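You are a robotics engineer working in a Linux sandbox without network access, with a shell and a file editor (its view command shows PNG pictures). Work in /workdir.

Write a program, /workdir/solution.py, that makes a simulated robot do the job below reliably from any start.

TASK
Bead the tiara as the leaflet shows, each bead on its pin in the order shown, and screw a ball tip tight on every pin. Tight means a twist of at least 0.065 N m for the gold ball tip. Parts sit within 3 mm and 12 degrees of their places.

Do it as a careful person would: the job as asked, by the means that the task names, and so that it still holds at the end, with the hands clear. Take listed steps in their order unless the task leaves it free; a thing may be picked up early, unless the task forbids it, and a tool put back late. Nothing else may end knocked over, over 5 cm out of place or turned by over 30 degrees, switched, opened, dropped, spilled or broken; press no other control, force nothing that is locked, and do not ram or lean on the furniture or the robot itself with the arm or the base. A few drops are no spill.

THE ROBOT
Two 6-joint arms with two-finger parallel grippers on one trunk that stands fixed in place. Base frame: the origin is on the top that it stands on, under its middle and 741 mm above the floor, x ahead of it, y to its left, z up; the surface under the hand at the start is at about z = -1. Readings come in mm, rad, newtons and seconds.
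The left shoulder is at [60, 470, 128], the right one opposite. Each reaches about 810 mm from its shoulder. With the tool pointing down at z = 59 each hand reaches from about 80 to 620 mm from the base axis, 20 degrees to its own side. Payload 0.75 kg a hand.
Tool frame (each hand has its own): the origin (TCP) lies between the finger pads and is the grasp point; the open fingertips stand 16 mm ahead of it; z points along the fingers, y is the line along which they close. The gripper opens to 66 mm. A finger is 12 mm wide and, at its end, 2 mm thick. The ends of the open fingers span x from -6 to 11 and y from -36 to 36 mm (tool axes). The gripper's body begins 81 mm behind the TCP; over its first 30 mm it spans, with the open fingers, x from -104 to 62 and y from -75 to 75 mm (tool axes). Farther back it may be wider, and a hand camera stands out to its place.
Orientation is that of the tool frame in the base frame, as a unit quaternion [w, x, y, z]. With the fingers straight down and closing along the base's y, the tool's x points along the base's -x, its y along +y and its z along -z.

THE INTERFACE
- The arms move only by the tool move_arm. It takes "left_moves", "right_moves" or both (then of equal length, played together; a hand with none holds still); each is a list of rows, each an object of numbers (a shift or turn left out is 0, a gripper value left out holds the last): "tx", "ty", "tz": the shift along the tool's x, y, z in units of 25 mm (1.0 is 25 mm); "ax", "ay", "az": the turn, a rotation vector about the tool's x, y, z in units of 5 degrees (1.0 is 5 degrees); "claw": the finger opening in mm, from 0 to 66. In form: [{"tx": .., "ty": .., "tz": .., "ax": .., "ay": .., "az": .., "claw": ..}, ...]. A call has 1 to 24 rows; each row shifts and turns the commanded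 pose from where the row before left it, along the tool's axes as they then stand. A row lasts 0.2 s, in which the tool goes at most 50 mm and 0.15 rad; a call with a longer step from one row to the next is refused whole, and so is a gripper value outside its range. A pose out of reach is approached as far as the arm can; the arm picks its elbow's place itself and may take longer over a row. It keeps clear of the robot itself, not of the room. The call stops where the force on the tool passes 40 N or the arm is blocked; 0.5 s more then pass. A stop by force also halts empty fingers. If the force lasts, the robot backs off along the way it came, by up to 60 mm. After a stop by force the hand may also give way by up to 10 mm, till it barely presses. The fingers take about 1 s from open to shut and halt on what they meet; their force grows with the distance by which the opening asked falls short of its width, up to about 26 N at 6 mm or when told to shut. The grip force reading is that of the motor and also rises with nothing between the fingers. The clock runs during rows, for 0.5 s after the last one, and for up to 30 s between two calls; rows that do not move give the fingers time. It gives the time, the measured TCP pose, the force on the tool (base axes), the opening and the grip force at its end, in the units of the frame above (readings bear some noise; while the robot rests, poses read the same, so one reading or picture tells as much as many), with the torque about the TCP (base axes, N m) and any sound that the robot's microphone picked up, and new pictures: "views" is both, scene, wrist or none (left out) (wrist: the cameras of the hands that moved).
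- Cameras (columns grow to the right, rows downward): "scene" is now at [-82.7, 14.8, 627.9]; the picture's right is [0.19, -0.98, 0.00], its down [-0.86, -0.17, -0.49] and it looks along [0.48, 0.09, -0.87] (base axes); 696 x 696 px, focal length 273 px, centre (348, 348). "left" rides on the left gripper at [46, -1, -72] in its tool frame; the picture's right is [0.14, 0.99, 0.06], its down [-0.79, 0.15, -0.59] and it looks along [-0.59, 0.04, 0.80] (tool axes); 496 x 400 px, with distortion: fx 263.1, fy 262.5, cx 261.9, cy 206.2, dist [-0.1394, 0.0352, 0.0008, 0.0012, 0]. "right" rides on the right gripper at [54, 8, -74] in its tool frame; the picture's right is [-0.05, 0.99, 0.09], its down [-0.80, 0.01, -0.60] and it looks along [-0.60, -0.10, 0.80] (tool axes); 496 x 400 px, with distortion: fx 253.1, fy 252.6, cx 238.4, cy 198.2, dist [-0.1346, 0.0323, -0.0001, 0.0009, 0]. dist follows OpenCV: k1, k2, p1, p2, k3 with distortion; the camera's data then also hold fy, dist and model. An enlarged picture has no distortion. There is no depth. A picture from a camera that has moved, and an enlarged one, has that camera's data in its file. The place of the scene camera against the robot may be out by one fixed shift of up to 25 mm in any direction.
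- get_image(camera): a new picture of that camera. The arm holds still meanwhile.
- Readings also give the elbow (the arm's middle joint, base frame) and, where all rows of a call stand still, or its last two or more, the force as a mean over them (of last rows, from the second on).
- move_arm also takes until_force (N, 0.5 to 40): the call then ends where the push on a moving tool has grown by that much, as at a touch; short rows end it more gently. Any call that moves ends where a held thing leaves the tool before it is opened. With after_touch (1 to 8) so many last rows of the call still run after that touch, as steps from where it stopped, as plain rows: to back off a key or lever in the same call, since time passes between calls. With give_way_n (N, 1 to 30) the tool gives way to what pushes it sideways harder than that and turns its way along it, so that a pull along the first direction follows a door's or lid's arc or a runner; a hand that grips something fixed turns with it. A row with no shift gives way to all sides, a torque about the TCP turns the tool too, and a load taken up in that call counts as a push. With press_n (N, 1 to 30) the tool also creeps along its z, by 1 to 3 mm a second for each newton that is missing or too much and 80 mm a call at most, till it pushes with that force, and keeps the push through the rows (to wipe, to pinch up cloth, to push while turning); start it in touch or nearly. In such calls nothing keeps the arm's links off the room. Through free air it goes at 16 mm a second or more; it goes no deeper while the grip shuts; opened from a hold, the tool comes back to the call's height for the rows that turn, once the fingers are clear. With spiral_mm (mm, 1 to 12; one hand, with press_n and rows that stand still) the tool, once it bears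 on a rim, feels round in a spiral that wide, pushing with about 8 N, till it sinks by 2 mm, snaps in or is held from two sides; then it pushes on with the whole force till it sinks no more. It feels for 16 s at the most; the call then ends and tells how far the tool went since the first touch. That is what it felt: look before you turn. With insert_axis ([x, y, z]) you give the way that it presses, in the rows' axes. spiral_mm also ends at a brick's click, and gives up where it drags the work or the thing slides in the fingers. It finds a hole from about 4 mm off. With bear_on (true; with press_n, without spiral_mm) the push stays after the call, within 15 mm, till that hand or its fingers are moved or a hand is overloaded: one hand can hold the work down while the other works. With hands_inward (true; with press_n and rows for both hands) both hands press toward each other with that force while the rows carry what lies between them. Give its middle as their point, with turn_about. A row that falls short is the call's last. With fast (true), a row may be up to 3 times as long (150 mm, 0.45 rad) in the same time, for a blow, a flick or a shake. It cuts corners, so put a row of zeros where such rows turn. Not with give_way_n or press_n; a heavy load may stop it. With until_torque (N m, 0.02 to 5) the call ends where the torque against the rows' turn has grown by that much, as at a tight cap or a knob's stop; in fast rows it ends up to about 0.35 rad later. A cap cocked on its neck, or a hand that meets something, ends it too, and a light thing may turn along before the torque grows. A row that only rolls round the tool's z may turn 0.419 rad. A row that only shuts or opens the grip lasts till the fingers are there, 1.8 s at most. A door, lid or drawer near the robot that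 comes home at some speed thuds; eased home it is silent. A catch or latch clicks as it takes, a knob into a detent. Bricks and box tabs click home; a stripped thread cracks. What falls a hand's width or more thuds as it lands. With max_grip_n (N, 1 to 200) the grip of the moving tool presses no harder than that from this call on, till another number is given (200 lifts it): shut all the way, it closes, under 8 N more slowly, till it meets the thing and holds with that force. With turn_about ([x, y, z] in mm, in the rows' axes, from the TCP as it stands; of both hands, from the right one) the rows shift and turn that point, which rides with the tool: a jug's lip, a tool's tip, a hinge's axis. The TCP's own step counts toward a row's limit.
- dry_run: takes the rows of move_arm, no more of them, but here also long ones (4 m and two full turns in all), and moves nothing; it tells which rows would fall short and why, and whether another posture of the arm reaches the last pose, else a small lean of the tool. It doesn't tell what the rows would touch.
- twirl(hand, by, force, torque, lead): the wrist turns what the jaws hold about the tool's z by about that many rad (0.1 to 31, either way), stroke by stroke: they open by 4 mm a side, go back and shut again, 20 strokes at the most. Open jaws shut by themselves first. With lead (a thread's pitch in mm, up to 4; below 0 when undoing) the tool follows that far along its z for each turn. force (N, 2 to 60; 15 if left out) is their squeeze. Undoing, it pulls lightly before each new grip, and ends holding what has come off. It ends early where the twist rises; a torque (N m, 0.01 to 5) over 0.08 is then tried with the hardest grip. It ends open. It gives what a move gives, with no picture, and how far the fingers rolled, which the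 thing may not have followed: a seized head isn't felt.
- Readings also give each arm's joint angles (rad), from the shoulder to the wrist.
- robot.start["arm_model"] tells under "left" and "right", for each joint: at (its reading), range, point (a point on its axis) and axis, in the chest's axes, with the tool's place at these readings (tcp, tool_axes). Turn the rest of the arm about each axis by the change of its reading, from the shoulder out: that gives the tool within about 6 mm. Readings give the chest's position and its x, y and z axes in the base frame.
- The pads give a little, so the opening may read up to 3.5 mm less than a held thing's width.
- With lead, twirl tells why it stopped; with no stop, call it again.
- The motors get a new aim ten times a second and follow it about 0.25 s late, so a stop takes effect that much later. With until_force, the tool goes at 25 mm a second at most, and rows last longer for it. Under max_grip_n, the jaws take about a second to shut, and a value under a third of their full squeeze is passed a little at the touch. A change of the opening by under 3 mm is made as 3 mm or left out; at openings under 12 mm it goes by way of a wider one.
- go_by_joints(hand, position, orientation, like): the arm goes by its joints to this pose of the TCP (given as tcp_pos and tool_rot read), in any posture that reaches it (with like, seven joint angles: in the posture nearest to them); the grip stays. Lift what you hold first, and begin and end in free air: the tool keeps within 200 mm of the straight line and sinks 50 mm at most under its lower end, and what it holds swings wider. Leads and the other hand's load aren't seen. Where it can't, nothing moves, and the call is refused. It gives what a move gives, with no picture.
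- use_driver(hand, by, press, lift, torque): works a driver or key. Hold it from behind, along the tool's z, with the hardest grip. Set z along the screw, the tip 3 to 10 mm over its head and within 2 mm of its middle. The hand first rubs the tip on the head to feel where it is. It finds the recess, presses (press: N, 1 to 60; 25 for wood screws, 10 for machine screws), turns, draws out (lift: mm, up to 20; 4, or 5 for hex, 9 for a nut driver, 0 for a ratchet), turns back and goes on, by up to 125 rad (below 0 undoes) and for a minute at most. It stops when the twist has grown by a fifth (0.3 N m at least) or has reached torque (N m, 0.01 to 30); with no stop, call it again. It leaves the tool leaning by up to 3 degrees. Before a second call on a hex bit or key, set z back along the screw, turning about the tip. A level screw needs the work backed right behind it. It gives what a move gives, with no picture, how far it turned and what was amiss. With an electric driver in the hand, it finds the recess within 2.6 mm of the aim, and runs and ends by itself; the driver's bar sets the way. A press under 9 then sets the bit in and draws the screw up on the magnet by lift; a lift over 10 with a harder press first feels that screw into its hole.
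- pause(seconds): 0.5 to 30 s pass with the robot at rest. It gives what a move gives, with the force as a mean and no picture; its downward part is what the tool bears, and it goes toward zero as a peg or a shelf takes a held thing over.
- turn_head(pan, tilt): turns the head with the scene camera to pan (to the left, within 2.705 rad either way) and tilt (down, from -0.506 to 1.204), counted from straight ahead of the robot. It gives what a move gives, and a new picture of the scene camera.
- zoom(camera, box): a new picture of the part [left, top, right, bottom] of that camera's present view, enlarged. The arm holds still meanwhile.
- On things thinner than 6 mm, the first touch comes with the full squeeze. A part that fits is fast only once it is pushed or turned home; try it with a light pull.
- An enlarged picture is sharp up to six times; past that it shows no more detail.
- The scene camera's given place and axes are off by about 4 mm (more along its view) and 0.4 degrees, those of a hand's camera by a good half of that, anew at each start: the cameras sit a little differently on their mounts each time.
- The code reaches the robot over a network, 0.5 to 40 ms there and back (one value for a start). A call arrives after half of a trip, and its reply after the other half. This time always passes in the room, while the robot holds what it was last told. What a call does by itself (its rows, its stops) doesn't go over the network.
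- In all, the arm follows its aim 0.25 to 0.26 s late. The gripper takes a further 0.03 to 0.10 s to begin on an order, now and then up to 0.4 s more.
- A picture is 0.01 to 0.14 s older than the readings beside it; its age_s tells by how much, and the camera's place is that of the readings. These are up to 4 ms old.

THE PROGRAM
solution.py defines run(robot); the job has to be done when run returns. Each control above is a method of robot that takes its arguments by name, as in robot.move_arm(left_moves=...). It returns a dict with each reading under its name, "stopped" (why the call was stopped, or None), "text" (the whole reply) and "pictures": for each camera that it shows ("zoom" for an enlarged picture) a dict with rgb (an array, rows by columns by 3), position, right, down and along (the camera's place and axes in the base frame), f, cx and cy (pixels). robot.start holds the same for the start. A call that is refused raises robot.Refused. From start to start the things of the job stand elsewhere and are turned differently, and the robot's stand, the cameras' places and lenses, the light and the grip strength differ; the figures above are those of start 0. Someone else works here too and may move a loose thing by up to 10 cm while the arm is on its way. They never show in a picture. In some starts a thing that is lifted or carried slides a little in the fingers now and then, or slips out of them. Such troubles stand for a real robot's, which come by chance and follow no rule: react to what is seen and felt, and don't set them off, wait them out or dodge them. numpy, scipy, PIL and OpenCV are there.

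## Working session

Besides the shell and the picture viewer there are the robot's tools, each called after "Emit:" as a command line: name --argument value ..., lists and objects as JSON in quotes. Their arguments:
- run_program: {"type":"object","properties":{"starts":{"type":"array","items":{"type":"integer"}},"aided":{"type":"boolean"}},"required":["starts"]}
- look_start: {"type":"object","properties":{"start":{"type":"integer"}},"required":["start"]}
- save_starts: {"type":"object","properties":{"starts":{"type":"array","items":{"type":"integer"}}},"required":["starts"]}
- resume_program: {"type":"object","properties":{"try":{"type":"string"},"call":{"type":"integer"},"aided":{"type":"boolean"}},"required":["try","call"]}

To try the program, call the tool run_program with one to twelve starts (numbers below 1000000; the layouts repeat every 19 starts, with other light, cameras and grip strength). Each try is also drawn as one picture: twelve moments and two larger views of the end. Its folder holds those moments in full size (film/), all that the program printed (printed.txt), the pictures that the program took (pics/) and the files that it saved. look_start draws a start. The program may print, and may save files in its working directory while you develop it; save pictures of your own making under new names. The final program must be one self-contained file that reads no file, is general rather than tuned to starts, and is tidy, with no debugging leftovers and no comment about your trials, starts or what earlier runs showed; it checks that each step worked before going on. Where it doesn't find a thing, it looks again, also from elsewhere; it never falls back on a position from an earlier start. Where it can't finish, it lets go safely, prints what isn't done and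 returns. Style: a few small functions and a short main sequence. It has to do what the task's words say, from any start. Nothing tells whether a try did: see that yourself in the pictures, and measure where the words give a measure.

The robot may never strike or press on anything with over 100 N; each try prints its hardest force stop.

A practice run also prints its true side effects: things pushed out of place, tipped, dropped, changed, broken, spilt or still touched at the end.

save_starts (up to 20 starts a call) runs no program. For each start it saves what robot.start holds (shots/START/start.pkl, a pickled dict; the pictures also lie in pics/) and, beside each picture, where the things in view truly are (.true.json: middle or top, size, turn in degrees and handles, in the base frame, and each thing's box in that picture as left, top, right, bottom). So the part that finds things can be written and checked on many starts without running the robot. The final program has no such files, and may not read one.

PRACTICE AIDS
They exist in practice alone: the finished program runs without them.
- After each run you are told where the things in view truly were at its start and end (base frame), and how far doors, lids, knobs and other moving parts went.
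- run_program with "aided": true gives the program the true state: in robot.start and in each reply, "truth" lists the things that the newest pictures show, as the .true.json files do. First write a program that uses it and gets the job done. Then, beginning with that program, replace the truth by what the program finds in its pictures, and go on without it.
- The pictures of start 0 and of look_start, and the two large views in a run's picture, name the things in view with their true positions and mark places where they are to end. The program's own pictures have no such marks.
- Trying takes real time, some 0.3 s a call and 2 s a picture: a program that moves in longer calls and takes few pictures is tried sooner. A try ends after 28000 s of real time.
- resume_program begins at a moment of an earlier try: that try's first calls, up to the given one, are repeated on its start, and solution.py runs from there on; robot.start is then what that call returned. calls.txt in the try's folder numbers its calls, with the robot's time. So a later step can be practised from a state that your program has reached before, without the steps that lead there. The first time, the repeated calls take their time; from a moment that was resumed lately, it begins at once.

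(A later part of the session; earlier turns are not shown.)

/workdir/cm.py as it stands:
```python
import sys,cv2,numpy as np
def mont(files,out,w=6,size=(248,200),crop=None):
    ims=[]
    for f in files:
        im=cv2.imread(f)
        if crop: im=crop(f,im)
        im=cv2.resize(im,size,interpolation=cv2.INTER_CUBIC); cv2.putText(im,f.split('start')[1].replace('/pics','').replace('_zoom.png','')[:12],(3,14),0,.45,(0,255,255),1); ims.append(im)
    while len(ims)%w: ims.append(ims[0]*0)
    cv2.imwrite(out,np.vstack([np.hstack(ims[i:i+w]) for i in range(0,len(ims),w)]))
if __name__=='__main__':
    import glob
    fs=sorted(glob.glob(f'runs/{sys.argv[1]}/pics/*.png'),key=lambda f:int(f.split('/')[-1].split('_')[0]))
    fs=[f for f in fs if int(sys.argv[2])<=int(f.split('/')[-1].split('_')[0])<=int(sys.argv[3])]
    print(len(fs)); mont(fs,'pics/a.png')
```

```bash
cd /workdir && cat src/g_pick.py && sed -n 1,75p src/h_mount.py && cat src/d_arm.py && sed -n 95,150p runs/069_start76020/calls.txt && ls runs/069_start76020/pics | grep png | tr '\n' ' '
```

```text
# ---------------------------------------------------------------- picking up and setting down

SCREW_GRIP = np.array([1.0, 0, 7.8])  # as deep in the fingers as a ball tip can be while they stay clear of the bead under it
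LEANS = {0: 8, 8: 10, 16: 13, None: 30}  # the cost of setting a part down at each lean (degrees), or just as it lay


class Held(Part):
    """A part as it sits in the fingers of a tool that takes it at a pose: they centre it, and square it if they can."""

    def __init__(self, part, tool):
        inside = tool.inverse() * part.pose
        axis = inside.axis * (-1 if part.kind.is_bead and inside.axis[2] > 0 else 1)
        super().__init__(part.kind, inside.p * [1, 0, 1])
        self.crosswise, self.tilt_as_taken = abs(axis[1]) > 0.35, tilt_of(tool.R[2])
        self.pose.R = inside.R if self.crosswise else pointing_down(0, tilt_of(axis)).T


def pinch(part, slant):
    """Where the middle of a part is to sit in the axes of a tool that is so many degrees off the vertical."""
    below = (part.kind.depth(part.pose.axis) - 2 - 4 * np.sin(np.radians(slant))) / np.cos(np.radians(min(slant, 70)))
    return np.array([3.3 if part.kind.is_bead or slant > 3 else SCREW_GRIP[0], 0, np.clip(15 - below, 9, 12)])


def span(kind):
    """The opening with which the fingers come and go."""
    return 2 * kind.radius + 9


def tilt_of(axis):
    """The tilt in degrees that a tool needs to have an axis, given in its own axes, upright."""
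    return np.degrees(np.arctan2(axis[0], -axis[2]))


def watch(cell, arm, part):
    """Take a close view of a loose part and learn from it; tells whether it is there."""
    view, at = arm.look(part.pose.p, 30), part.pose.p
    pixels = [pixel for _, pixel, other in cell.parts_in(view, at, arm.grey, [part.kind], expected=True) if length(other.pose.p - at) < 25]
    if part.kind.colour_shows(view, view.project(at), view.px_per_mm(at), arm.grey, expected=True):
        pixels.append(view.project(at))
    return part.learn(view, pixels)


def lookouts(cell, point, gap, subject):
    """The handier arm that can look at a point from a gap beyond its fingers, with cost and pose of each way to do it."""
    for arm in sorted(cell.arms, key=lambda arm: length(arm.chain.shoulder - point) - 60 * (abs(arm.q - arm.park).max() > 0.06)):
        ways = [(cost + abs(tilt + 15) / 15, pose) for tilt in (-30, -15, 0, 38)
                for cost, pose in cell.bench.stances(arm, Pose(point), tilt, np.array([3.3, 0, gap]), 45, subject, rise=0)]
        if ways:
            return arm, sorted(ways, key=first)
    return None, []


def circle(cell, point, subject, count, gap=68):
    """Take a hand to so many lookouts on different sides of a point, one after the other."""
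    (arm, ways), rays = lookouts(cell, point, gap, subject), []
    ways = [(cost, pose, unit(point - pose(arm.eye.p))) for cost, pose in ways]
    while ways and len(rays) < count:
        ways.sort(key=lambda way: way[0] + sum(15 * max(0.8 - angle(way[2], other), 0) for other in rays))
        _, pose, ray = ways.pop(0)
        if cell.gets_to(arm, pose, 45):
            rays.append(ray)
            yield arm


def inspect(cell, part):
    """Look at a part from several sides, till it is clear how it lies; tells whether it is there."""
    part.sightings, part.shares, misses = [], [], 0
    good = 0.62 if part.kind.is_white else 0.52  # where colour tells little, the shape has to tell more
    for arm in circle(cell, part.pose.p, part, 5):
        misses += not watch(cell, arm, part)
        if sum(share > good for share in part.shares) > 1 and part.lead > 0.2 or misses > 1 + len(part.shares):
            break
    return len(part.shares) > 1 and max(part.shares) > good and cell.bench.is_open(part.pose.p)


def suspects(cell, kind, near):
    """Parts of a kind: those known, those that the head sees anew, their look-alikes, faint ones, then those that the hands' cameras find."""
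    for again in (False, True):
        if again:
            cell.survey()
        yield from sorted((part for part in cell.bench.loose if part.kind is kind), key=lambda part: length(part.pose.p - near))
    for part in [part for part in cell.bench.loose if part.kind.tint == kind.tint]:
        part.kind = kind
        yield part
    yield from filter(cell.bench.admit, cell.scan([kind], FAINT))
    for point in sorted(product(range(50, 540, 120), range(-420, 421, 120), [0]), key=lambda point: length(point - cell.tiara.pose.p)):
        point = cell.bench.floor(np.array(point, float))
        for arm in circle(cell, point, None, 1, gap=150):
            found = cell.parts_in(arm.look(point, 105), point, arm.grey, [kind], expected=True, least=0.25)
            yield from filter(cell.bench.admit, [part for _, _, part in found])


def locate(cell, kind, near):
    """A loose part of a kind, with its pose known from close by."""
    for part in suspects(cell, kind, near):
        if not inspect(cell, part):
            cell.bench.loose.remove(part)
            continue
        part.kind = max((alike for alike in cell.kinds.values() if alike.tint == kind.tint),
                        key=lambda alike: part.poll(alike)[1].max() + 0.1 * (alike is kind))
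        if part.kind is kind:
            return part
    raise Setback(f"no {kind.name} is found")


def holds(cell, part, tilts, slack=9, leeway=0):
    """Cost, arm, pose and opening of ways to take a part so that its axis has one of the tilts against the tool."""
    kind, opening = part.kind, 2 * part.kind.radius + slack
    sites = [part.pose] + [Pose(part.pose.p, standing(-part.pose.axis))] * kind.is_bead
    for arm, site, tilt in product(cell.arms, sites, tilts):
        point = pinch(part, abs(abs(tilt) - np.degrees(angle(site.axis, UP))))
        for cost, pose in cell.bench.stances(arm, site, tilt, point, opening, part, leeway=leeway)[:1]:
            yield cost + abs(tilt) / 15, arm, pose, opening


def crosswise_holds(cell, part, slack, leeway):
    """The same for taking a lying part by its ends, or askew."""
    opening = 2 * part.kind.reach + slack + 1
    for arm, tilt in product(cell.arms, (0, 12, -12, 24, -24, 36, -36)):
        for cost, pose in cell.bench.stances(arm, Pose(part.pose.p), tilt, pinch(part, abs(tilt)), opening, part, leeway=leeway):
            along = abs(pose.R[:, 1] @ part.pose.axis)
            if along > 0.4:
                yield cost + abs(tilt) / 15 + 20 * (1 - along), arm, pose, opening


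def descend(cell, arm, pose):
    """Lower a tool to a pose at the floor; one that it does not get to is not tried again."""
    arm.glide(pose.moved(UP * 8))
    arm.glide(pose, touching=True)
    if length(arm.tool.p - pose.p) > 7:
        cell.bench.shunned.append(pose)
        raise Setback(f"the {arm.side} hand does not get down")


def take(cell, arm, part, pose, opening):
    """Pick a part up with the tool at about the given pose; tells whether it lay as planned and was taken."""
    planned, kind = part.pose, part.kind
    cell.go(arm, pose.moved(UP * HOVER), opening)
    if not watch(cell, arm, part) or length(part.pose.p - planned.p) > 10:
        raise Setback(f"the {kind.name} is not where it was seen")
    agreement = part.pose.axis @ planned.axis
    if (abs(agreement) if kind.is_bead else agreement) < np.cos(0.17) or length(part.pose.p - planned.p) > 4:
        return False
    descend(cell, arm, pose.moved(part.pose.p - planned.p))
    arm.grip(0)
    arm.held = Held(part, arm.tool)
    cell.bench.loose.remove(part)
    arm.rise(HOVER)
    check_hold(arm)
    return True


def check_hold(arm):
    kind = arm.held.kind
    if arm.opening < 2 * kind.radius - 5:
        arm.held = None
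        raise Setback(f"the {kind.name} is not in the fingers")


def follow_held(arm, view):
    """Bring the pose of the held part in the fingers up to date, and mark it as hiding."""
    check_hold(arm)
    kind, tool = arm.held.kind, arm.tool
    now, doubts = tool * arm.held.pose, ([1, 0.7, 1.5], 0.06 if kind.is_bead else 0.01)
    sunk, pushed = (view.align(kind, now, reach, np.array([way, tool.R[:, 1] / reach])) for way, reach in ((UP, 5), (tool.R[:, 0], 11)))
    fits = [kind.fit(view, start, *doubts) for start in (now, sunk, pushed)]
    pose, share = best((pose, share - unlikely) for (pose, share), unlikely in zip(fits, (0, 0, 0.12)))
    fits = [(pose, share + 0.2)] + [kind.fit(view, pose.moved(0, tool.R[:, 1] * slip), *doubts) for slip in (-0.45, -0.22, 0.22, 0.45)]
    pose, share = best((pose, share + 0.3 * kind.marks_show(view, pose)) for pose, share in fits)
    if share > 0.5:
        arm.held.pose = tool.inverse() * pose
    view.hide([(tool * arm.held.pose)(kind.solid * 1.05)])


def headroom(held, R):
    """How high the middle of a held part is when it, or a fingertip before it, comes to the floor."""
    return UP * max(held.kind.depth(R @ held.pose.axis), 1 - ((Fingers.END - held.pose.p) @ R[2]).min())


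def placing(cell, arm, held, lean, spots, handy=True):
    """A pose of the tool that has a held part at a lean on one of the spots, handy for the next grip; or None."""
    if held.crosswise and lean is not None:
        return None
    tilt = held.tilt_as_taken if lean is None else tilt_of(held.pose.axis) - np.sign(held.pose.axis[0]) * lean
    middle = headroom(held, pointing_down(0, tilt))
    for spot in spots:
        for _, pose in cell.bench.stances(arm, Pose(spot + middle), tilt, held.pose.p, 2 * held.kind.reach + 9, held):
            lying = Part(held.kind, spot + middle)
            lying.pose.R = standing(pose.R @ held.pose.axis)
            if lean is not None or not handy or lying.pose.axis[2] < -0.7 or any(holds(cell, lying, (0, 54, -54, 66, -66))):
                return pose


def set_down(cell, arm):
    """Set the held part down where both hands can reach it, upright if that can be done."""
    part, spots = arm.held, cell.bench.clearings(cell.arms, None)
    poses = (placing(cell, arm, part, lean, spots, handy) for handy in (True, False) for lean in LEANS)
    pose = next(filter(None, poses), None)
    if pose is None:
        raise Setback(f"there is no place to set the {part.kind.name} down")
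    cell.go(arm, pose.moved(UP * HOVER))
    follow_held(arm, arm.look(arm.tool(part.pose.p), 25))
    middle = pose(part.pose.p)
    descend(cell, arm, pose.moved(cell.bench.floor(middle) + headroom(part, pose.R) - middle))
    arm.grip(arm.opening + 10)
    arm.held = None
    cell.bench.loose.append(Part(part.kind, arm.tool(part.pose.p)))
    arm.rise(HOVER)


# ---------------------------------------------------------------- threading and screwing

SNUG, TIGHT = 0.055, 0.075  # N m: the twist by which a ball tip's seat is felt, and the one that it has to withstand there
RECOIL = 0.4  # rad that a hand may swing back after a stop on twist; a last plain turn makes up for it
STANDOFF = 19
POOR_SIGHT = (-90, -25, 25, 90), (45, 0, 0, 12)  # tilts of the tool, and the cost of the view that each gives of a pin


def follow_tiara(cell, view):
    """Bring the tiara's pose up to date by a close view; tells whether enough of it is seen."""
    tiara, scale = cell.tiara, view.px_per_mm(cell.tiara.pose.p + UP * 30)
    now = Pose([*tiara.pose.p[:2], cell.bench.board.p[2]], turn(UP * rotvec(tiara.pose.R)[2]))
    pose, share = best(view.fit(tiara, start, scale * np.array([2, 1.5, 1, 0.7, 0.6]), [3, 3, 1.2, 0.002, 0.002, 0.03])
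                       for start in (now, view.align(tiara, now, 8)))
    if share > 0.3:
        tiara.pose = pose
    return share > 0.3


def top_in(view, cell, arm, pin, reach):
    """Where the uppermost part on a pin shows, within a reach of its place; None if it is not there."""
    kind, seat = pin.stack[-1], cell.tiara.seat(pin, len(pin.stack) - 1)
    pose, share = best(kind.fit(view, start, [3, 3, 0.1], 0.01) for start in (Pose(seat), view.align(kind, Pose(seat), reach)))
    coloured = kind.colour_shows(view, view.project(pose.p), view.px_per_mm(seat), arm.grey, expected=True)
    if coloured and share > (0.3 if kind.is_bead else 0.38) or kind.glares(view, pose) and share > 0.4:
        return pose.p


def follow_bead(cell, arm, pin, view):
    """Bring the tiara's pose up to date by the last bead on a pin; tells whether one is seen."""
    bead = top_in(view, cell, arm, pin, 11) if pin.stack else None
    if bead is not None:
        cell.tiara.pull(pin, bead)
    return bead is not None


def follow_thread(cell, pin, view):
    """Bring the tiara's pose up to date by the thread of a pin; tells whether that is seen."""
    tiara, thread = cell.tiara, Thread(cell.tiara.size)
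    start = view.align(thread, Pose(tiara.end(pin)), 2.5)
    pose, share = view.fit(thread, start, view.px_per_mm(start.p) * np.array([0.7, 0.5, 0.4]), [1, 1] + [0.001] * 4)
    seen = share > 0.3 and view.sample(view.hidden, view.project(pose(thread.solid))).mean() <= 60
    if seen:
        tiara.pull(pin, pose.p)
    return seen


def strokes(cell, arm, pin, seat, kind):
    """Each clear screwing stroke round a pin, as its cost, the tool's axes at its start and its angle; best first."""
    ways = cell.bench.stances(arm, Pose(seat), 0, SCREW_GRIP - UP * (THREAD_RUN - pin.sunk), span(kind), pin, STANDOFF + 3)
    ways = sorted(((arm.chain.inverse(pose)[5] * arm.chain.sense, cost, pose) for cost, pose in ways), key=first)
    return sorted(((0.2 * max(cost for _, cost, _ in ways[i:j + 1]) - min(end[0] - start[0], 4.5) + 0.01 * (j - i), start[2].R, end[0] - start[0])
                   for i, start in enumerate(ways) for j, end in enumerate(ways)
                   if j > i + 2 and end[0] - start[0] < (j - i + 0.5) * np.radians(15)), key=first)


def mounting(cell, arm, pin, held, slip=0):
    """The axes with which a tool can put a held part on a pin, and the angle that it is free to roll from there; or None."""
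    kind, tilt = held.kind, tilt_of(held.pose.axis) + slip
    seat = cell.tiara.seat(pin, len(pin.stack), kind)
    if held.crosswise or not kind.is_bead and abs(tilt) > 5:
        return None
    if not kind.is_bead:
        return next(((R, arc) for _, R, arc in strokes(cell, arm, pin, seat, kind)), None)
    rise = cell.tiara.end(pin)[2] + kind.height / 2 + STANDOFF - seat[2]
    return next(((pose.R, 0) for _, pose in cell.bench.stances(arm, Pose(seat), tilt, held.pose.p, span(kind), pin, rise)), None)


def plan(cell, part, pin):
    """Arm, pose and opening for taking a part, and whether it can then go straight to its pin; roomy grips come first."""
    kind, spots, upright = part.kind, cell.bench.clearings(cell.arms, part), part.pose.axis[2] > 0.9
    for slack, leeway in ((9, 0), (5, 0), (5, 3), (5, 8)):
        grips = list(holds(cell, part, range(-90, 91, 6) if kind.is_bead else range(-138, 139, 6), slack, leeway))


# ---------------------------------------------------------------- the arms

SIX = [0, 1, 3, 4, 5, 6]  # which of the seven readings belong to real joints
PARK = {"left": (170, 390, 170), "right": (192, -445, 170)}
WAYPOINTS = np.array([(230, 200, 170), (130, 200, 170), (200, 280, 70)])


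def from_pole(points):
    """The distance of points from the pole that carries the head."""
    return np.hypot(points[:, 0] + 0.13 * points[:, 2], points[:, 1]) - 42


class Chain:
    """Kinematics of one arm whose joints read short by the given offsets."""

    def __init__(self, start, side, offsets=0.0):
        model, chest = start["arm_model"][side], UP * start["chest position"][2]
        self.at, self.limits = np.array(model["at"])[SIX] - offsets, np.array(model["range"])[SIX]
        self.points, self.axes = np.array(model["point"])[SIX] + chest, unit(np.array(model["axis"])[SIX])
        self.tool = Pose(model["tcp"] + chest, turn(rotvec(np.array(model["tool_axes"]).T)))
        self.shoulder, self.sense = self.points[1], np.sign(self.axes[5] @ self.tool.axis)

    def forward(self, q):
        """The tool's pose and its Jacobian."""
        R, shift, axes, points = np.eye(3), np.zeros(3), [], []
        for axis, point, change in zip(self.axes, self.points, q - self.at):
            axes.append(R @ axis)
            points.append(R @ point + shift)
            R = R @ turn(axis * change)
            shift = points[-1] - R @ point
        tool, axes = Pose(shift, R) * self.tool, np.array(axes)
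        return tool, np.vstack([np.cross(axes, tool.p - np.array(points)).T, axes.T])

    def pose(self, q):
        return self.forward(q)[0]

    def elbow(self, q):
        swing, lean = (turn(axis * change) for axis, change in zip(self.axes[:2], q - self.at))
        return self.shoulder + swing @ lean @ (self.points[2] - self.shoulder)

    def inverse(self, goal, spare=0.0):
        """Joint angles for a pose of the tool, or None where it is not reached with so many rad to spare."""
        wrist, home = goal.p - goal.axis * length(self.tool.p - self.points[4]) - self.shoulder, self.points[4] - self.shoulder
        if not 200 < length(wrist) < 600:
            return None
        swing = (np.arctan2(wrist[1], wrist[0]) - np.arctan2(home[1], home[0])) * self.axes[0, 2]
        q = np.array([self.at[0] + swing, 0.2, 1.4, 0.0, 1.5, 0.0])
        between = self.pose(q).R.T @ goal.R
        q[5] = np.arctan2(between[1, 0] - between[0, 1], between[0, 0] + between[1, 1]) * self.sense
        for _ in range(25):
            tool, J = self.forward(q)
            step = np.linalg.solve(J, np.r_[goal.p - tool.p, rotvec(goal.R @ tool.R.T)])
            q += step * min(1, 0.4 / (abs(step).max() + 1e-12))
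            if abs(step).max() < 1e-4:
                q[5] = (q[5] + np.pi) % (2 * np.pi) - np.pi
                room = min(*q - self.limits[:, 0], *self.limits[:, 1] - q, q[2] - 0.48, 1.73 - abs(q[3]), q[4] - 0.27)
                forearm = np.linspace(self.elbow(q), self.shoulder + wrist, 20)
                return q if room > 0.05 + spare and from_pole(forearm).min() > 28 else None
        return None


class Arm:
    """One arm with its hand and camera; it moves along joint paths and allows for the joints' friction."""

    def __init__(self, robot, side):
        self.robot, self.side, self.lens = robot, side, robot.start["pictures"][side]
        self.nominal = self.chain = Chain(robot.start, side)
        self.read(robot.start)
        self.aim, self.eye, self.eye_share = self.q, self.tool.inverse() * camera_of(self.lens), 0.6
        self.held, self.grey, outward = None, np.zeros(2), [1, 1 if side == "left" else -1, 1]
        self.park, *self.waypoints = (self.nominal.inverse(Pose(point, pointing_down(0))) for point in [PARK[side], *WAYPOINTS * outward])

    @property
    def tool(self):
        return self.chain.pose(self.q)

    def cloud(self, opening, laden=False):
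        """Points on the hand in the tool's axes, and the margin that each needs."""
        fingers, across = Fingers(opening), np.linspace(0, 1, 3)[:, None, None]
        sections = np.array([fingers.cut(z) for z in range(15, -40, -5)])
        sections = (sections[:, :2].reshape(-1, 3) * across + sections[:, 2:].reshape(-1, 3) * (1 - across)).reshape(-1, 3)
        points = np.vstack([*fingers.both(sections), *fingers.both(block((-24, 32), (4, 28), (-36, -62), spacing=20)),
                            block((-24, 27), (-76, 76), (-64, -100), spacing=20), block((-104, -45), (-25, 25), (-86, -145), spacing=26),
                            self.eye(block((-14, 14), (-14, 14), (-28, 2), spacing=16)), block((-36, 36), (-36, 36), (-115, -235), spacing=40)])
        if laden and self.held:
            points = np.vstack([points, self.held.pose(self.held.kind.solid[::4])])
        return points, 0.5 + 0.07 * np.maximum(15 - points[:, 2], 0)

    def raised(self, q, rise):
        """Joint angles with the hand higher by that much: straight up, or else swung up at the shoulder."""
        tool, J = self.chain.forward(q)
        above = self.chain.inverse(tool.moved(UP * rise))
        if above is not None and abs(above - q).max() < 1.2:
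            return above
        return q + np.eye(6)[1] * rise * np.sign(J[2, 1]) / max(abs(J[2, 1]), 250)

    def read(self, reply):
        """Take the joint angles that agree best with all readings of a reply."""
        q = np.array(reply[self.side + "_joint angles"])[SIX]
        tool, J = self.nominal.forward(q)
        axes = Rotation.from_quat(np.roll(reply[self.side + "_tool_rot"], -1)).as_matrix()
        weight = 1 / np.repeat([0.15, 0.001], 3)
        miss = np.r_[reply[self.side + "_tcp_pos"] - tool.p, rotvec(axes @ tool.R.T)] * weight
        self.q = q + np.linalg.lstsq(np.vstack([J * weight[:, None], np.eye(6) / 0.0006]), np.r_[miss, np.zeros(6)], rcond=None)[0]
        self.opening, self.reply = reply[self.side + "_gripper_width"], reply

    def slack(self, q):
        """By how much the command has to lead each joint: its sag and its friction."""
        reach = length((self.nominal.pose(q).p - self.nominal.shoulder)[:2])
        return np.array([0, 15 - 0.062 * reach, 0, 0, 0, 0]) / 1e3, np.array([1.2, 2.5 + 0.023 * reach, 6.5, 3.5, 2.5, 2]) / 1e3

    def rows(self, a, b, speed):
        """Rows of move_arm that take the command from joint angles a to b."""
        for count in range(1, 200):
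            poses = [self.nominal.pose(q) for q in np.linspace(a, b, count + 1)]
            steps = [before.inverse() * after for before, after in zip(poses, poses[1:])]
            steps = np.array([np.r_[step.p / 25, np.degrees(rotvec(step.R)) / 5] for step in steps])
            if length(steps[:, :3]).max() * 25 < speed * 0.2 and length(steps[:, 3:]).max() < 1.6:
                break
        return [dict(zip(("tx", "ty", "tz", "ax", "ay", "az"), step.tolist())) for step in steps]

    def play(self, rows, turning=False, **options):
        """Run rows; tells whether what they turn withstood them, so that the twist rose or the fingers slipped round it."""
        for i in range(0, len(rows), 24):
            self.read(self.robot.move_arm(**{self.side + "_moves": rows[i:i + 24]}, **options))
            if self.reply["stopped"]:
                self.aim = self.q
                if not (turning and any(why in self.reply["stopped"] for why in ("torque grew", "left the tool"))):
                    raise Setback(f"the {self.side} arm was {self.reply['stopped']}")
                return True
        return False

    def follow(self, path, speed=200, opening=None, touching=False):
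        """Move through a list of joint angles; the fingers go to the given opening meanwhile."""
        before = last = self.q
        lag, rows = self.aim - self.q, []
        for goal in path:
            sag, friction = self.slack(goal)
            way = np.where(abs(goal - last) > 8e-4, np.sign(goal - last), 0)
            lag = np.where(way != 0, sag + way * friction, lag)
            for aim, pace in [(last + lag, 200)] * (speed < 100) + [(goal + lag, speed)]:
                rows, self.aim = rows + self.rows(self.aim, aim, pace), aim
            before, last = last, goal
        if opening is not None:
            rows[0]["claw"] = float(opening)
        self.play(rows + [{}])
        if not touching:
            likely = np.where((self.q - before) * way > 0.003, lag, np.clip(self.aim - self.q, sag - friction, sag + friction))
            self.aim = self.aim + (self.q + likely - self.aim) * (0.5 if speed < 100 else 0.9)

    def glide(self, goal, speed=50, **options):
        """Move the tool straight to a pose nearby."""
        now = self.tool
        twist, count = rotvec(goal.R @ now.R.T), 1 + int(length(goal.p - now.p) / 40)
        path = [self.chain.inverse(now.moved((goal.p - now.p) * t, twist * t)) for t in np.arange(1, count + 1) / count]
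        if any(q is None or abs(q[5] - self.q[5]) > np.pi for q in path):
            raise Setback(f"a pose is out of the {self.side} arm's reach")
        self.follow(path, speed, **options)

    def rise(self, height):
        self.glide(self.tool.moved(UP * height))

    def roll(self, by, **options):
        """Turn the hand about the tool's z; tells how far it got and whether it was withstood."""
        count, before = 1 + int(abs(by) / 0.28), self.q[5]
        self.aim = self.aim + np.eye(6)[5] * by * self.chain.sense
        stopped = self.play([{"az": float(np.degrees(by / count) / 5)}] * count, turning=True, **options)
        return (self.q[5] - before) * self.chain.sense, stopped

    def grip(self, opening):
        self.play([{"claw": float(opening)}])

    def look(self, point, radius):
        """A view of what lies round a point, with the fingers marked as hiding."""
        view = enlarge(self.robot, self.side, self.lens, self.tool * self.eye, point, radius)
        view.hide(self.tool(solid) for solid in Fingers(self.opening).solids())
        return view
95 200.2 s move_arm
96 204.9 s move_arm
97 204.9 s zoom
98 208.8 s move_arm
99 208.8 s zoom
100 215.2 s move_arm
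101 220.0 s move_arm
102 220.0 s zoom
103 221.8 s move_arm
104 222.9 s move_arm
105 223.8 s move_arm
106 225.3 s move_arm
107 230.5 s move_arm
108 230.5 s zoom
109 232.0 s move_arm
110 233.1 s move_arm
111 234.0 s move_arm
112 235.5 s move_arm
113 239.9 s move_arm
114 239.9 s zoom
115 243.7 s move_arm
116 243.8 s zoom
117 250.7 s move_arm
118 255.7 s move_arm
119 255.7 s zoom
120 257.5 s move_arm
121 258.6 s move_arm
122 259.5 s move_arm
123 261.1 s move_arm
124 267.0 s move_arm
125 267.9 s move_arm
126 267.9 s zoom
127 269.4 s move_arm
128 270.5 s move_arm
129 271.6 s move_arm
130 272.7 s move_arm
131 273.9 s move_arm
132 275.0 s move_arm
133 276.1 s move_arm
134 277.2 s move_arm
135 278.1 s move_arm
136 278.1 s zoom
137 280.0 s move_arm
138 284.8 s move_arm
139 284.8 s zoom
140 289.1 s move_arm
141 289.1 s zoom
142 294.5 s move_arm
143 294.5 s zoom
144 296.9 s move_arm
145 298.1 s move_arm
146 299.2 s move_arm
147 303.0 s move_arm
148 303.0 s zoom
149 303.8 s zoom
150 304.2 s zoom
000_left.png 000_right.png 000_scene.png 004_scene.png 005_zoom.png 006_zoom.png 009_zoom.png 011_zoom.png 014_zoom.png 016_zoom.png 020_zoom.png 023_zoom.png 025_zoom.png 029_zoom.png 030_zoom.png 037_zoom.png 039_zoom.png 042_zoom.png 046_zoom.png 050_zoom.png 054_zoom.png 057_zoom.png 060_zoom.png 063_zoom.png 064_zoom.png 065_zoom.png 066_zoom.png 067_zoom.png 068_zoom.png 069_zoom.png 072_zoom.png 074_zoom.png 079_zoom.png 086_zoom.png 098_zoom.png 101_zoom.png 104_zoom.png 106_zoom.png 114_zoom.png 121_zoom.png 124_zoom.png 128_zoom.png 134_zoom.png 141_zoom.png 143_zoom.png 147_zoom.png 155_zoom.png 165_zoom.png 169_zoom.png 171_zoom.png 173_zoom.png 179_zoom.png 180_zoom.png 181_zoom.png 182_zoom.png 183_zoom.png 184_zoom.png 185_zoom.png 187_zoom.png 189_zoom.png 192_zoom.png 197_zoom.png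 198_zoom.png 199_zoom.png 200_zoom.png 201_zoom.png 202_zoom.png 203_zoom.png 205_zoom.png 208_zoom.png 210_zoom.png 215_zoom.png 216_zoom.png 217_zoom.png 218_zoom.png 219_zoom.png 220_zoom.png 221_zoom.png 224_zoom.png 226_zoom.png 229_zoom.png 235_zoom.png 236_zoom.png 237_zoom.png 238_zoom.png 239_zoom.png 240_zoom.png 241_zoom.png 243_zoom.png 245_zoom.png 248_zoom.png 253_zoom.png 254_zoom.png 255_zoom.png 256_zoom.png 257_zoom.png 258_zoom.png 259_zoom.png 261_zoom.png 264_zoom.png 267_zoom.png 272_zoom.png 273_zoom.png 274_zoom.png 275_zoom.png 276_zoom.png 277_zoom.png 279_zoom.png 281_zoom.png 283_zoom.png 285_zoom.png 291_zoom.png 292_zoom.png 293_zoom.png 294_zoom.png 295_zoom.png 296_zoom.png 297_zoom.png 299_zoom.png 301_zoom.png 303_zoom.png 
```

```bash
cd /workdir && python3 cm.py 069_start76020 95 200
```

```text
31
```

View /workdir/pics/a.png

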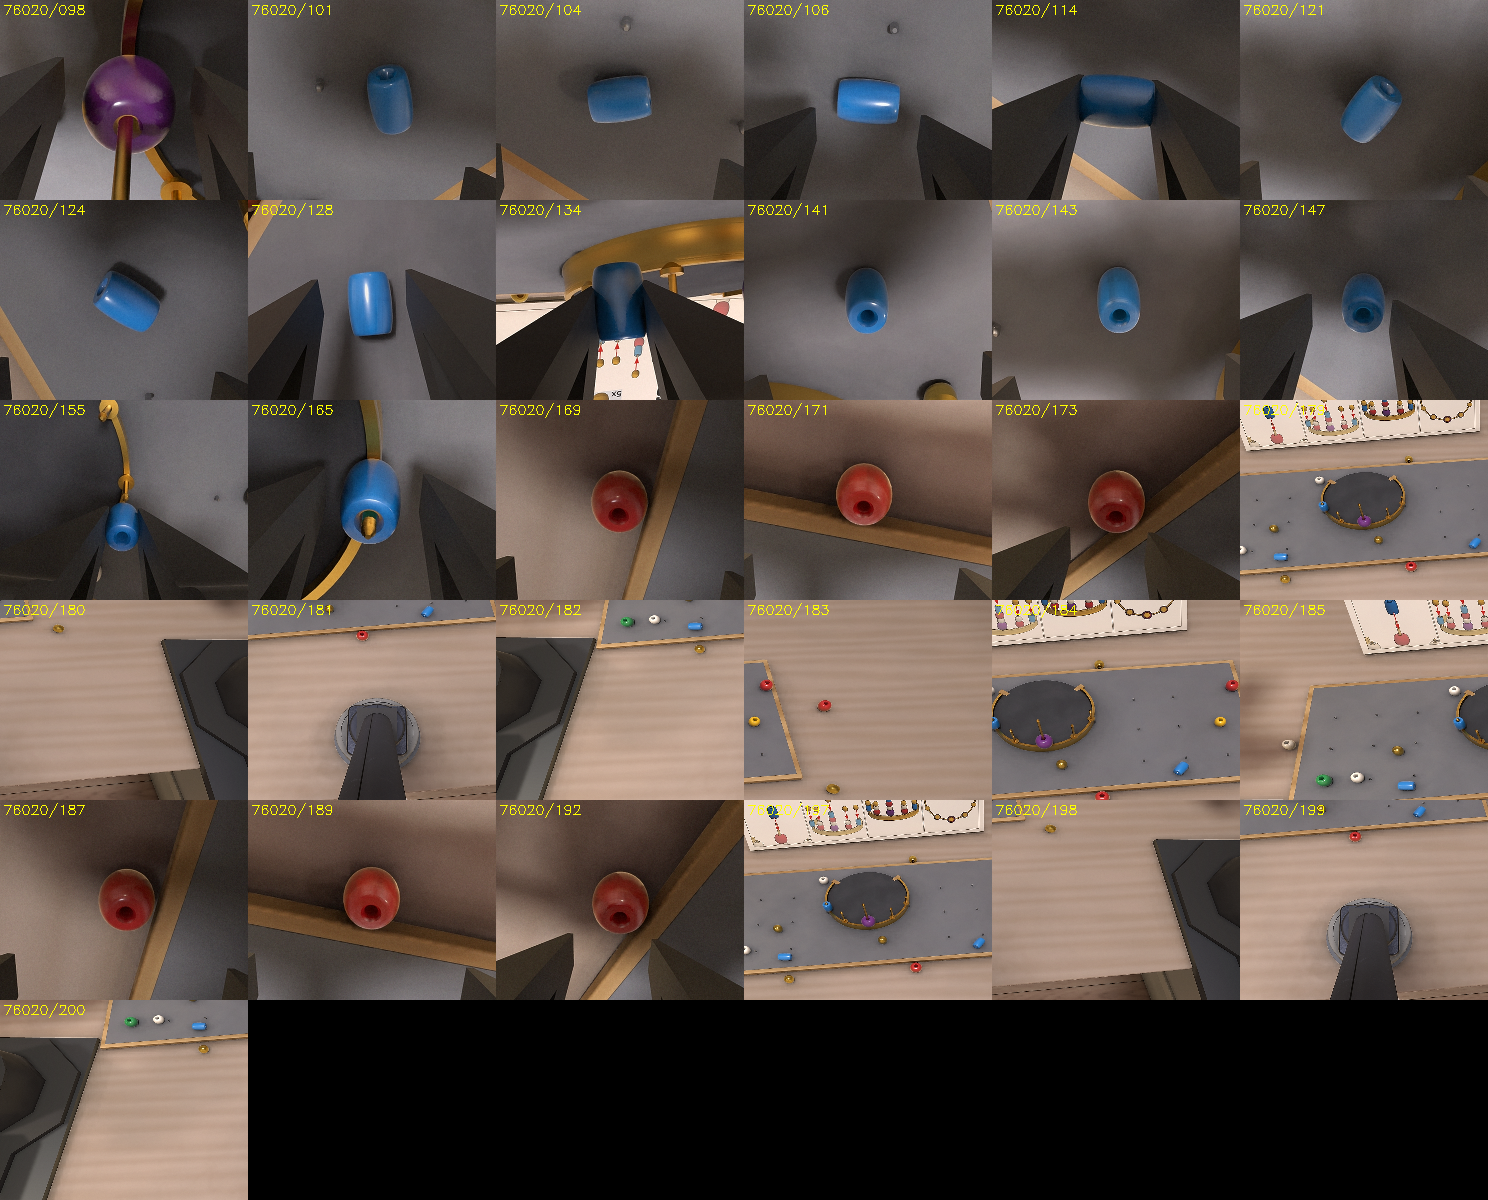

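```bash
cd /workdir && cat src/e_bench.py && sed -n 68,110p src/h_mount.py
```

```text
# ---------------------------------------------------------------- the bench and ways through it

HOVER = 22
SPARE = 0.08
SPINS = np.array([turn(UP * np.radians(spin)) for spin in range(0, 360, 15)])


class Bench:
    """What stands on the table, and where a hand may go among it."""

    PEGS = np.array(list(product((-101, -41, 19), (-236, -181, -126, 126, 181, 236), [4])))
    CLIPS = np.array([-68 * level(131), -68 * level(-131)]) + UP * 19
    MOUNTS = np.array([[0, 0, 50, 56]] + [[60, y, top, radius] for y in (470, -470) for top, radius in ((170, 75), (120, 112))])

    def __init__(self):
        self.tiara, self.leaflet, self.loose = Tiara(), Leaflet(), []
        self.kit, self.home, self.shunned = self.tiara.pose, self.tiara.pose, []

    @property
    def board(self):
        """The board lies as the kit was found, and slides along with the tiara."""
        return Pose([*self.tiara.pose.p[:2], self.kit.p[2]], self.kit.R)

    def slabs(self, points):
        """For table, board, disc and band: how far points lie outside each, and how far above it."""
        x, y, z = np.moveaxis(self.board.inverse()(points) / self.tiara.size, -1, 0)
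        r = np.hypot(x, y)
        outside = [r * 0 - 1e3, np.maximum(abs(x + 23.5) - 120.5, abs(y) - 282), r - 66, np.maximum(abs(r - 68) - 2.5, x - 48)]
        return np.array(outside) * self.tiara.size, np.array([z + 11.5, z, z - 12, z - 15]) * self.tiara.size

    def floor(self, point):
        """The point under a point on which a thing would come to rest."""
        outside, above = self.slabs(point)
        return point - UP * above[:3][outside[:3] < 0].min()

    def is_open(self, point):
        """Whether a loose part can lie at a point: on the table, but not in the band, its clips or a fixture, nor on the robot's own mounts."""
        on_table = point[0] > -110 and self.home.inverse()(point)[0] > -375
        taken = min(self.slabs(point)[0][3], *length(self.board(self.CLIPS * self.tiara.size) - point) - 7, self.fixtures(point[None]).min()) < 4
        return on_table and not taken and (length(self.MOUNTS[:, :2] - point[:2]) > np.minimum(self.MOUNTS[:, 3] + 3, 100)).all()

    def admit(self, part):
        """Note a loose part unless one is known at its place; tells whether it is new."""
        new = all(length(part.pose.p - other.pose.p) > 11 for other in self.loose)
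        if new:
            self.loose.append(part)
        return new

    def columns(self, but):
        """Top middle and radius of each upright round obstacle."""
        tiara, size = self.tiara, self.tiara.size
        found = [[*top, 1.5] for top in self.board(self.PEGS * size)] + [[*top, 9] for top in self.board(self.CLIPS * size)]
        found += [[*part.pose.p + UP * part.kind.reach, part.kind.reach + 1] for part in self.loose if part is not but]
        for pin in tiara.pins:
            found += [[*tiara.pose(pin.foot * size), 5]] + [[*tiara.end(pin), 4]] * (pin is not but)
            found += [[*tiara.seat(pin, i) + UP * kind.height * 0.4, kind.radius] for i, kind in enumerate(pin.stack) if pin is not but]
        return np.vstack([found, self.MOUNTS])

    def clearings(self, arms, but):
        """Level spots, clear of other things, that both hands can reach; the roomiest first."""
        columns, found = self.columns(but), []
        for point in product(range(110, 420, 20), range(-120, 121, 20), [0]):
            spot = self.floor(np.array(point, float))
            ground = [self.floor(spot + 14 * level(a))[2] for a in range(0, 360, 45)]
            room = min((length(columns[:, :2] - spot[:2]) - columns[:, 3]).min(), self.gaps(spot[None] + UP * 20, columns)[4, 0] - 70)
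            reached = all(length(spot + UP * 240 - arm.chain.shoulder) < 585 for arm in arms)
            if reached and room > 22 and np.ptp(ground) < 1 and self.slabs(spot)[0][3] > 14:
                found.append((min(room, 45) + 0.5 * spot[2] - 0.05 * length(spot - self.tiara.pose.p), spot))
        return [spot for _, spot in sorted(found, key=lambda item: -item[0])]

    def fixtures(self, points):
        """The distance of points from the walls, from the wall lamp and from the things at the table's left end."""
        x, y, z = self.home.inverse()(points).T
        lamp = length(np.c_[np.minimum(x - 222, 0), y - 354, z - 238]) - 75
        return np.array([np.minimum(y + 675, 365 - x), lamp, np.maximum(550 - y, z - 75)])

    def gaps(self, points, columns):
        """The distance of each point from each obstacle."""
        outside, above = self.slabs(points)
        x, y, z = self.leaflet.pose.inverse()(points).T
        card = np.maximum.reduce([(z * Leaflet.lean - x) * 0.86 - 4, abs(y) - Leaflet.half_width - 4, z - Leaflet.height - 4])
        near = columns[length(columns[:, :2] - points[:, :2].mean(0)) < 220 + columns[:, 3]]
        beside = np.hypot(points[:, 0] - near[:, :1], points[:, 1] - near[:, 1:2]) - near[:, 3:]
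        return np.vstack([np.maximum(outside, above), card, self.fixtures(points), from_pole(points), np.maximum(beside, points[:, 2] - near[:, 2:3])])

    def room(self, arm, pose):
        cloud, margin = arm.cloud(arm.opening)
        return (self.gaps(pose(cloud), self.columns(None)) - margin).min()

    def stances(self, arm, site, tilt, point, opening, but=None, rise=HOVER, leeway=0):
        """Cost and pose of each way to have a site at a point of the tool, tilted against the site's axis; best first."""
        poses = [Pose(site.p - R @ point, R) for R in site.R @ SPINS @ pointing_down(0, tilt) if R[2, 2] < -0.45 and abs(R[2, 1]) < 0.3]
        poses = [pose for pose in poses if not any(length(pose.p - bad.p) < 6 and length(rotvec(pose.R @ bad.R.T)) < 0.15 for bad in self.shunned)]
        if not poses:
            return []
        (cloud, margin), columns, found = arm.cloud(opening), self.columns(but), []
        sight = np.linspace(point, arm.eye.p, 16)[1:]
        for pose in poses:
            gaps = (self.gaps(pose(cloud), columns) - margin).min(1)
            q = arm.chain.inverse(pose, SPARE) if gaps.min() > -leeway else None
            if q is not None and arm.chain.inverse(pose.moved(UP * rise), SPARE) is not None:
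                strain = 0.1 * q[5] ** 2 + 0.3 * q[3] ** 2 + 3 * np.exp(-3 * q[2]) + 10 * abs(pose.R[2, 1])
                hidden = max(6 - self.gaps(pose(sight), columns).min(), 0)
                found.append((3 * np.exp(-gaps / 5).sum() + 10 * max(-gaps.min(), 0) + strain + hidden, pose))
        return sorted(found, key=first)

    def shortfall(self, arm, path):
        """By how much hand or elbow come too near to anything along a list of joint angles; more room is asked far from both ends."""
        (cloud, margin), columns = arm.cloud(arm.opening, laden=True), self.columns(None)
        steps = [q for a, b in zip(path, path[1:]) for q in np.linspace(a, b, 2 + int(abs(b - a).max() / 0.03))]
        hands = [arm.chain.pose(q)(cloud) for q in steps]
        gaps = np.array([(self.gaps(hand, columns) - margin).min() for hand in hands])
        out, back = (0.2 * np.array([length(hand - hands[end]).mean() for hand in hands]) + min(gaps[end], 2) - 2 for end in (0, -1))
        elbow = self.fixtures(np.array([arm.chain.elbow(q) for q in steps])).min(0)
        return max((np.minimum(np.minimum(out, back), 10) - gaps).max(), min(elbow[0], 90) - elbow.min())

    def route(self, arm, goal):
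        """Joint angles that lead to a goal, as low over the table as is safe; or None."""
        plain = product([[]] + [[q] for q in arm.waypoints], sorted(product((0, 25, 55, 100, 160), repeat=2), key=sum))
        picks, tried = np.random.default_rng(0).integers(3, size=(25, 6)), []
        for via, rises in [*plain, *(([np.choose(pick, [arm.q, q, goal])], (0, 55)) for pick in picks for q in arm.waypoints)]:
            path = [arm.raised(arm.q, rises[0]), *via, arm.raised(goal, rises[1]), goal]
            tried.append((self.shortfall(arm, [arm.q] + path), path))
            if tried[-1][0] <= 0:
                break
        shortfall, path = min(tried, key=first)
        return path if shortfall < 8 else None
    return next(((pose.R, 0) for _, pose in cell.bench.stances(arm, Pose(seat), tilt, held.pose.p, span(kind), pin, rise)), None)


def plan(cell, part, pin):
    """Arm, pose and opening for taking a part, and whether it can then go straight to its pin; roomy grips come first."""
    kind, spots, upright = part.kind, cell.bench.clearings(cell.arms, part), part.pose.axis[2] > 0.9
    for slack, leeway in ((9, 0), (5, 0), (5, 3), (5, 8)):
        grips = list(holds(cell, part, range(-90, 91, 6) if kind.is_bead else range(-138, 139, 6), slack, leeway))
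        grips += [] if upright else sorted(crosswise_holds(cell, part, slack, leeway), key=first)[:6]
        ways = [(cost + LEANS[lean], lean, grip) for cost, *grip in grips for lean in LEANS]
        if upright or kind.is_long:
            ways += [(cost + np.interp(tilt_of(Held(part, grip[1]).pose.axis), *POOR_SIGHT), "pin", grip) for cost, *grip in grips]
        for _, end, (arm, pose, opening) in sorted(ways, key=first):
            held = Held(part, pose)
            onward = all(mounting(cell, arm, pin, held, slip) for slip in (0, -3, 3)) if end == "pin" else placing(cell, arm, held, end, spots)
            if onward and cell.can_go(arm, pose.moved(UP * HOVER)):
                return arm, pose, opening, end == "pin"
    raise Setback(f"no hand can take the {kind.name}")


def fetch(cell, kind, pin):
    """Get a part into a hand that can put it on a pin, setting it upright or handing it over on the way if need be."""
    part = locate(cell, kind, cell.tiara.pose(pin.foot * [1, 8, 0]))
    for _ in range(7):
        arm, pose, opening, direct = plan(cell, part, pin)
        try:
            taken = take(cell, arm, part, pose, opening)
        except Setback:
            cell.bench.shunned.append(pose)
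            raise
        if taken and direct:
            return arm
        if taken:
            set_down(cell, arm)
            part = locate(cell, kind, cell.bench.loose[-1].pose.p)
    raise Setback(f"the {kind.name} cannot be brought to the {pin.name} pin")


def engagement(cell, arm, pin):
    """How far a pin's end has gone into the held part."""
    return cell.tiara.end(pin)[2] + arm.held.kind.height / 2 - arm.tool(arm.held.pose.p)[2]
```

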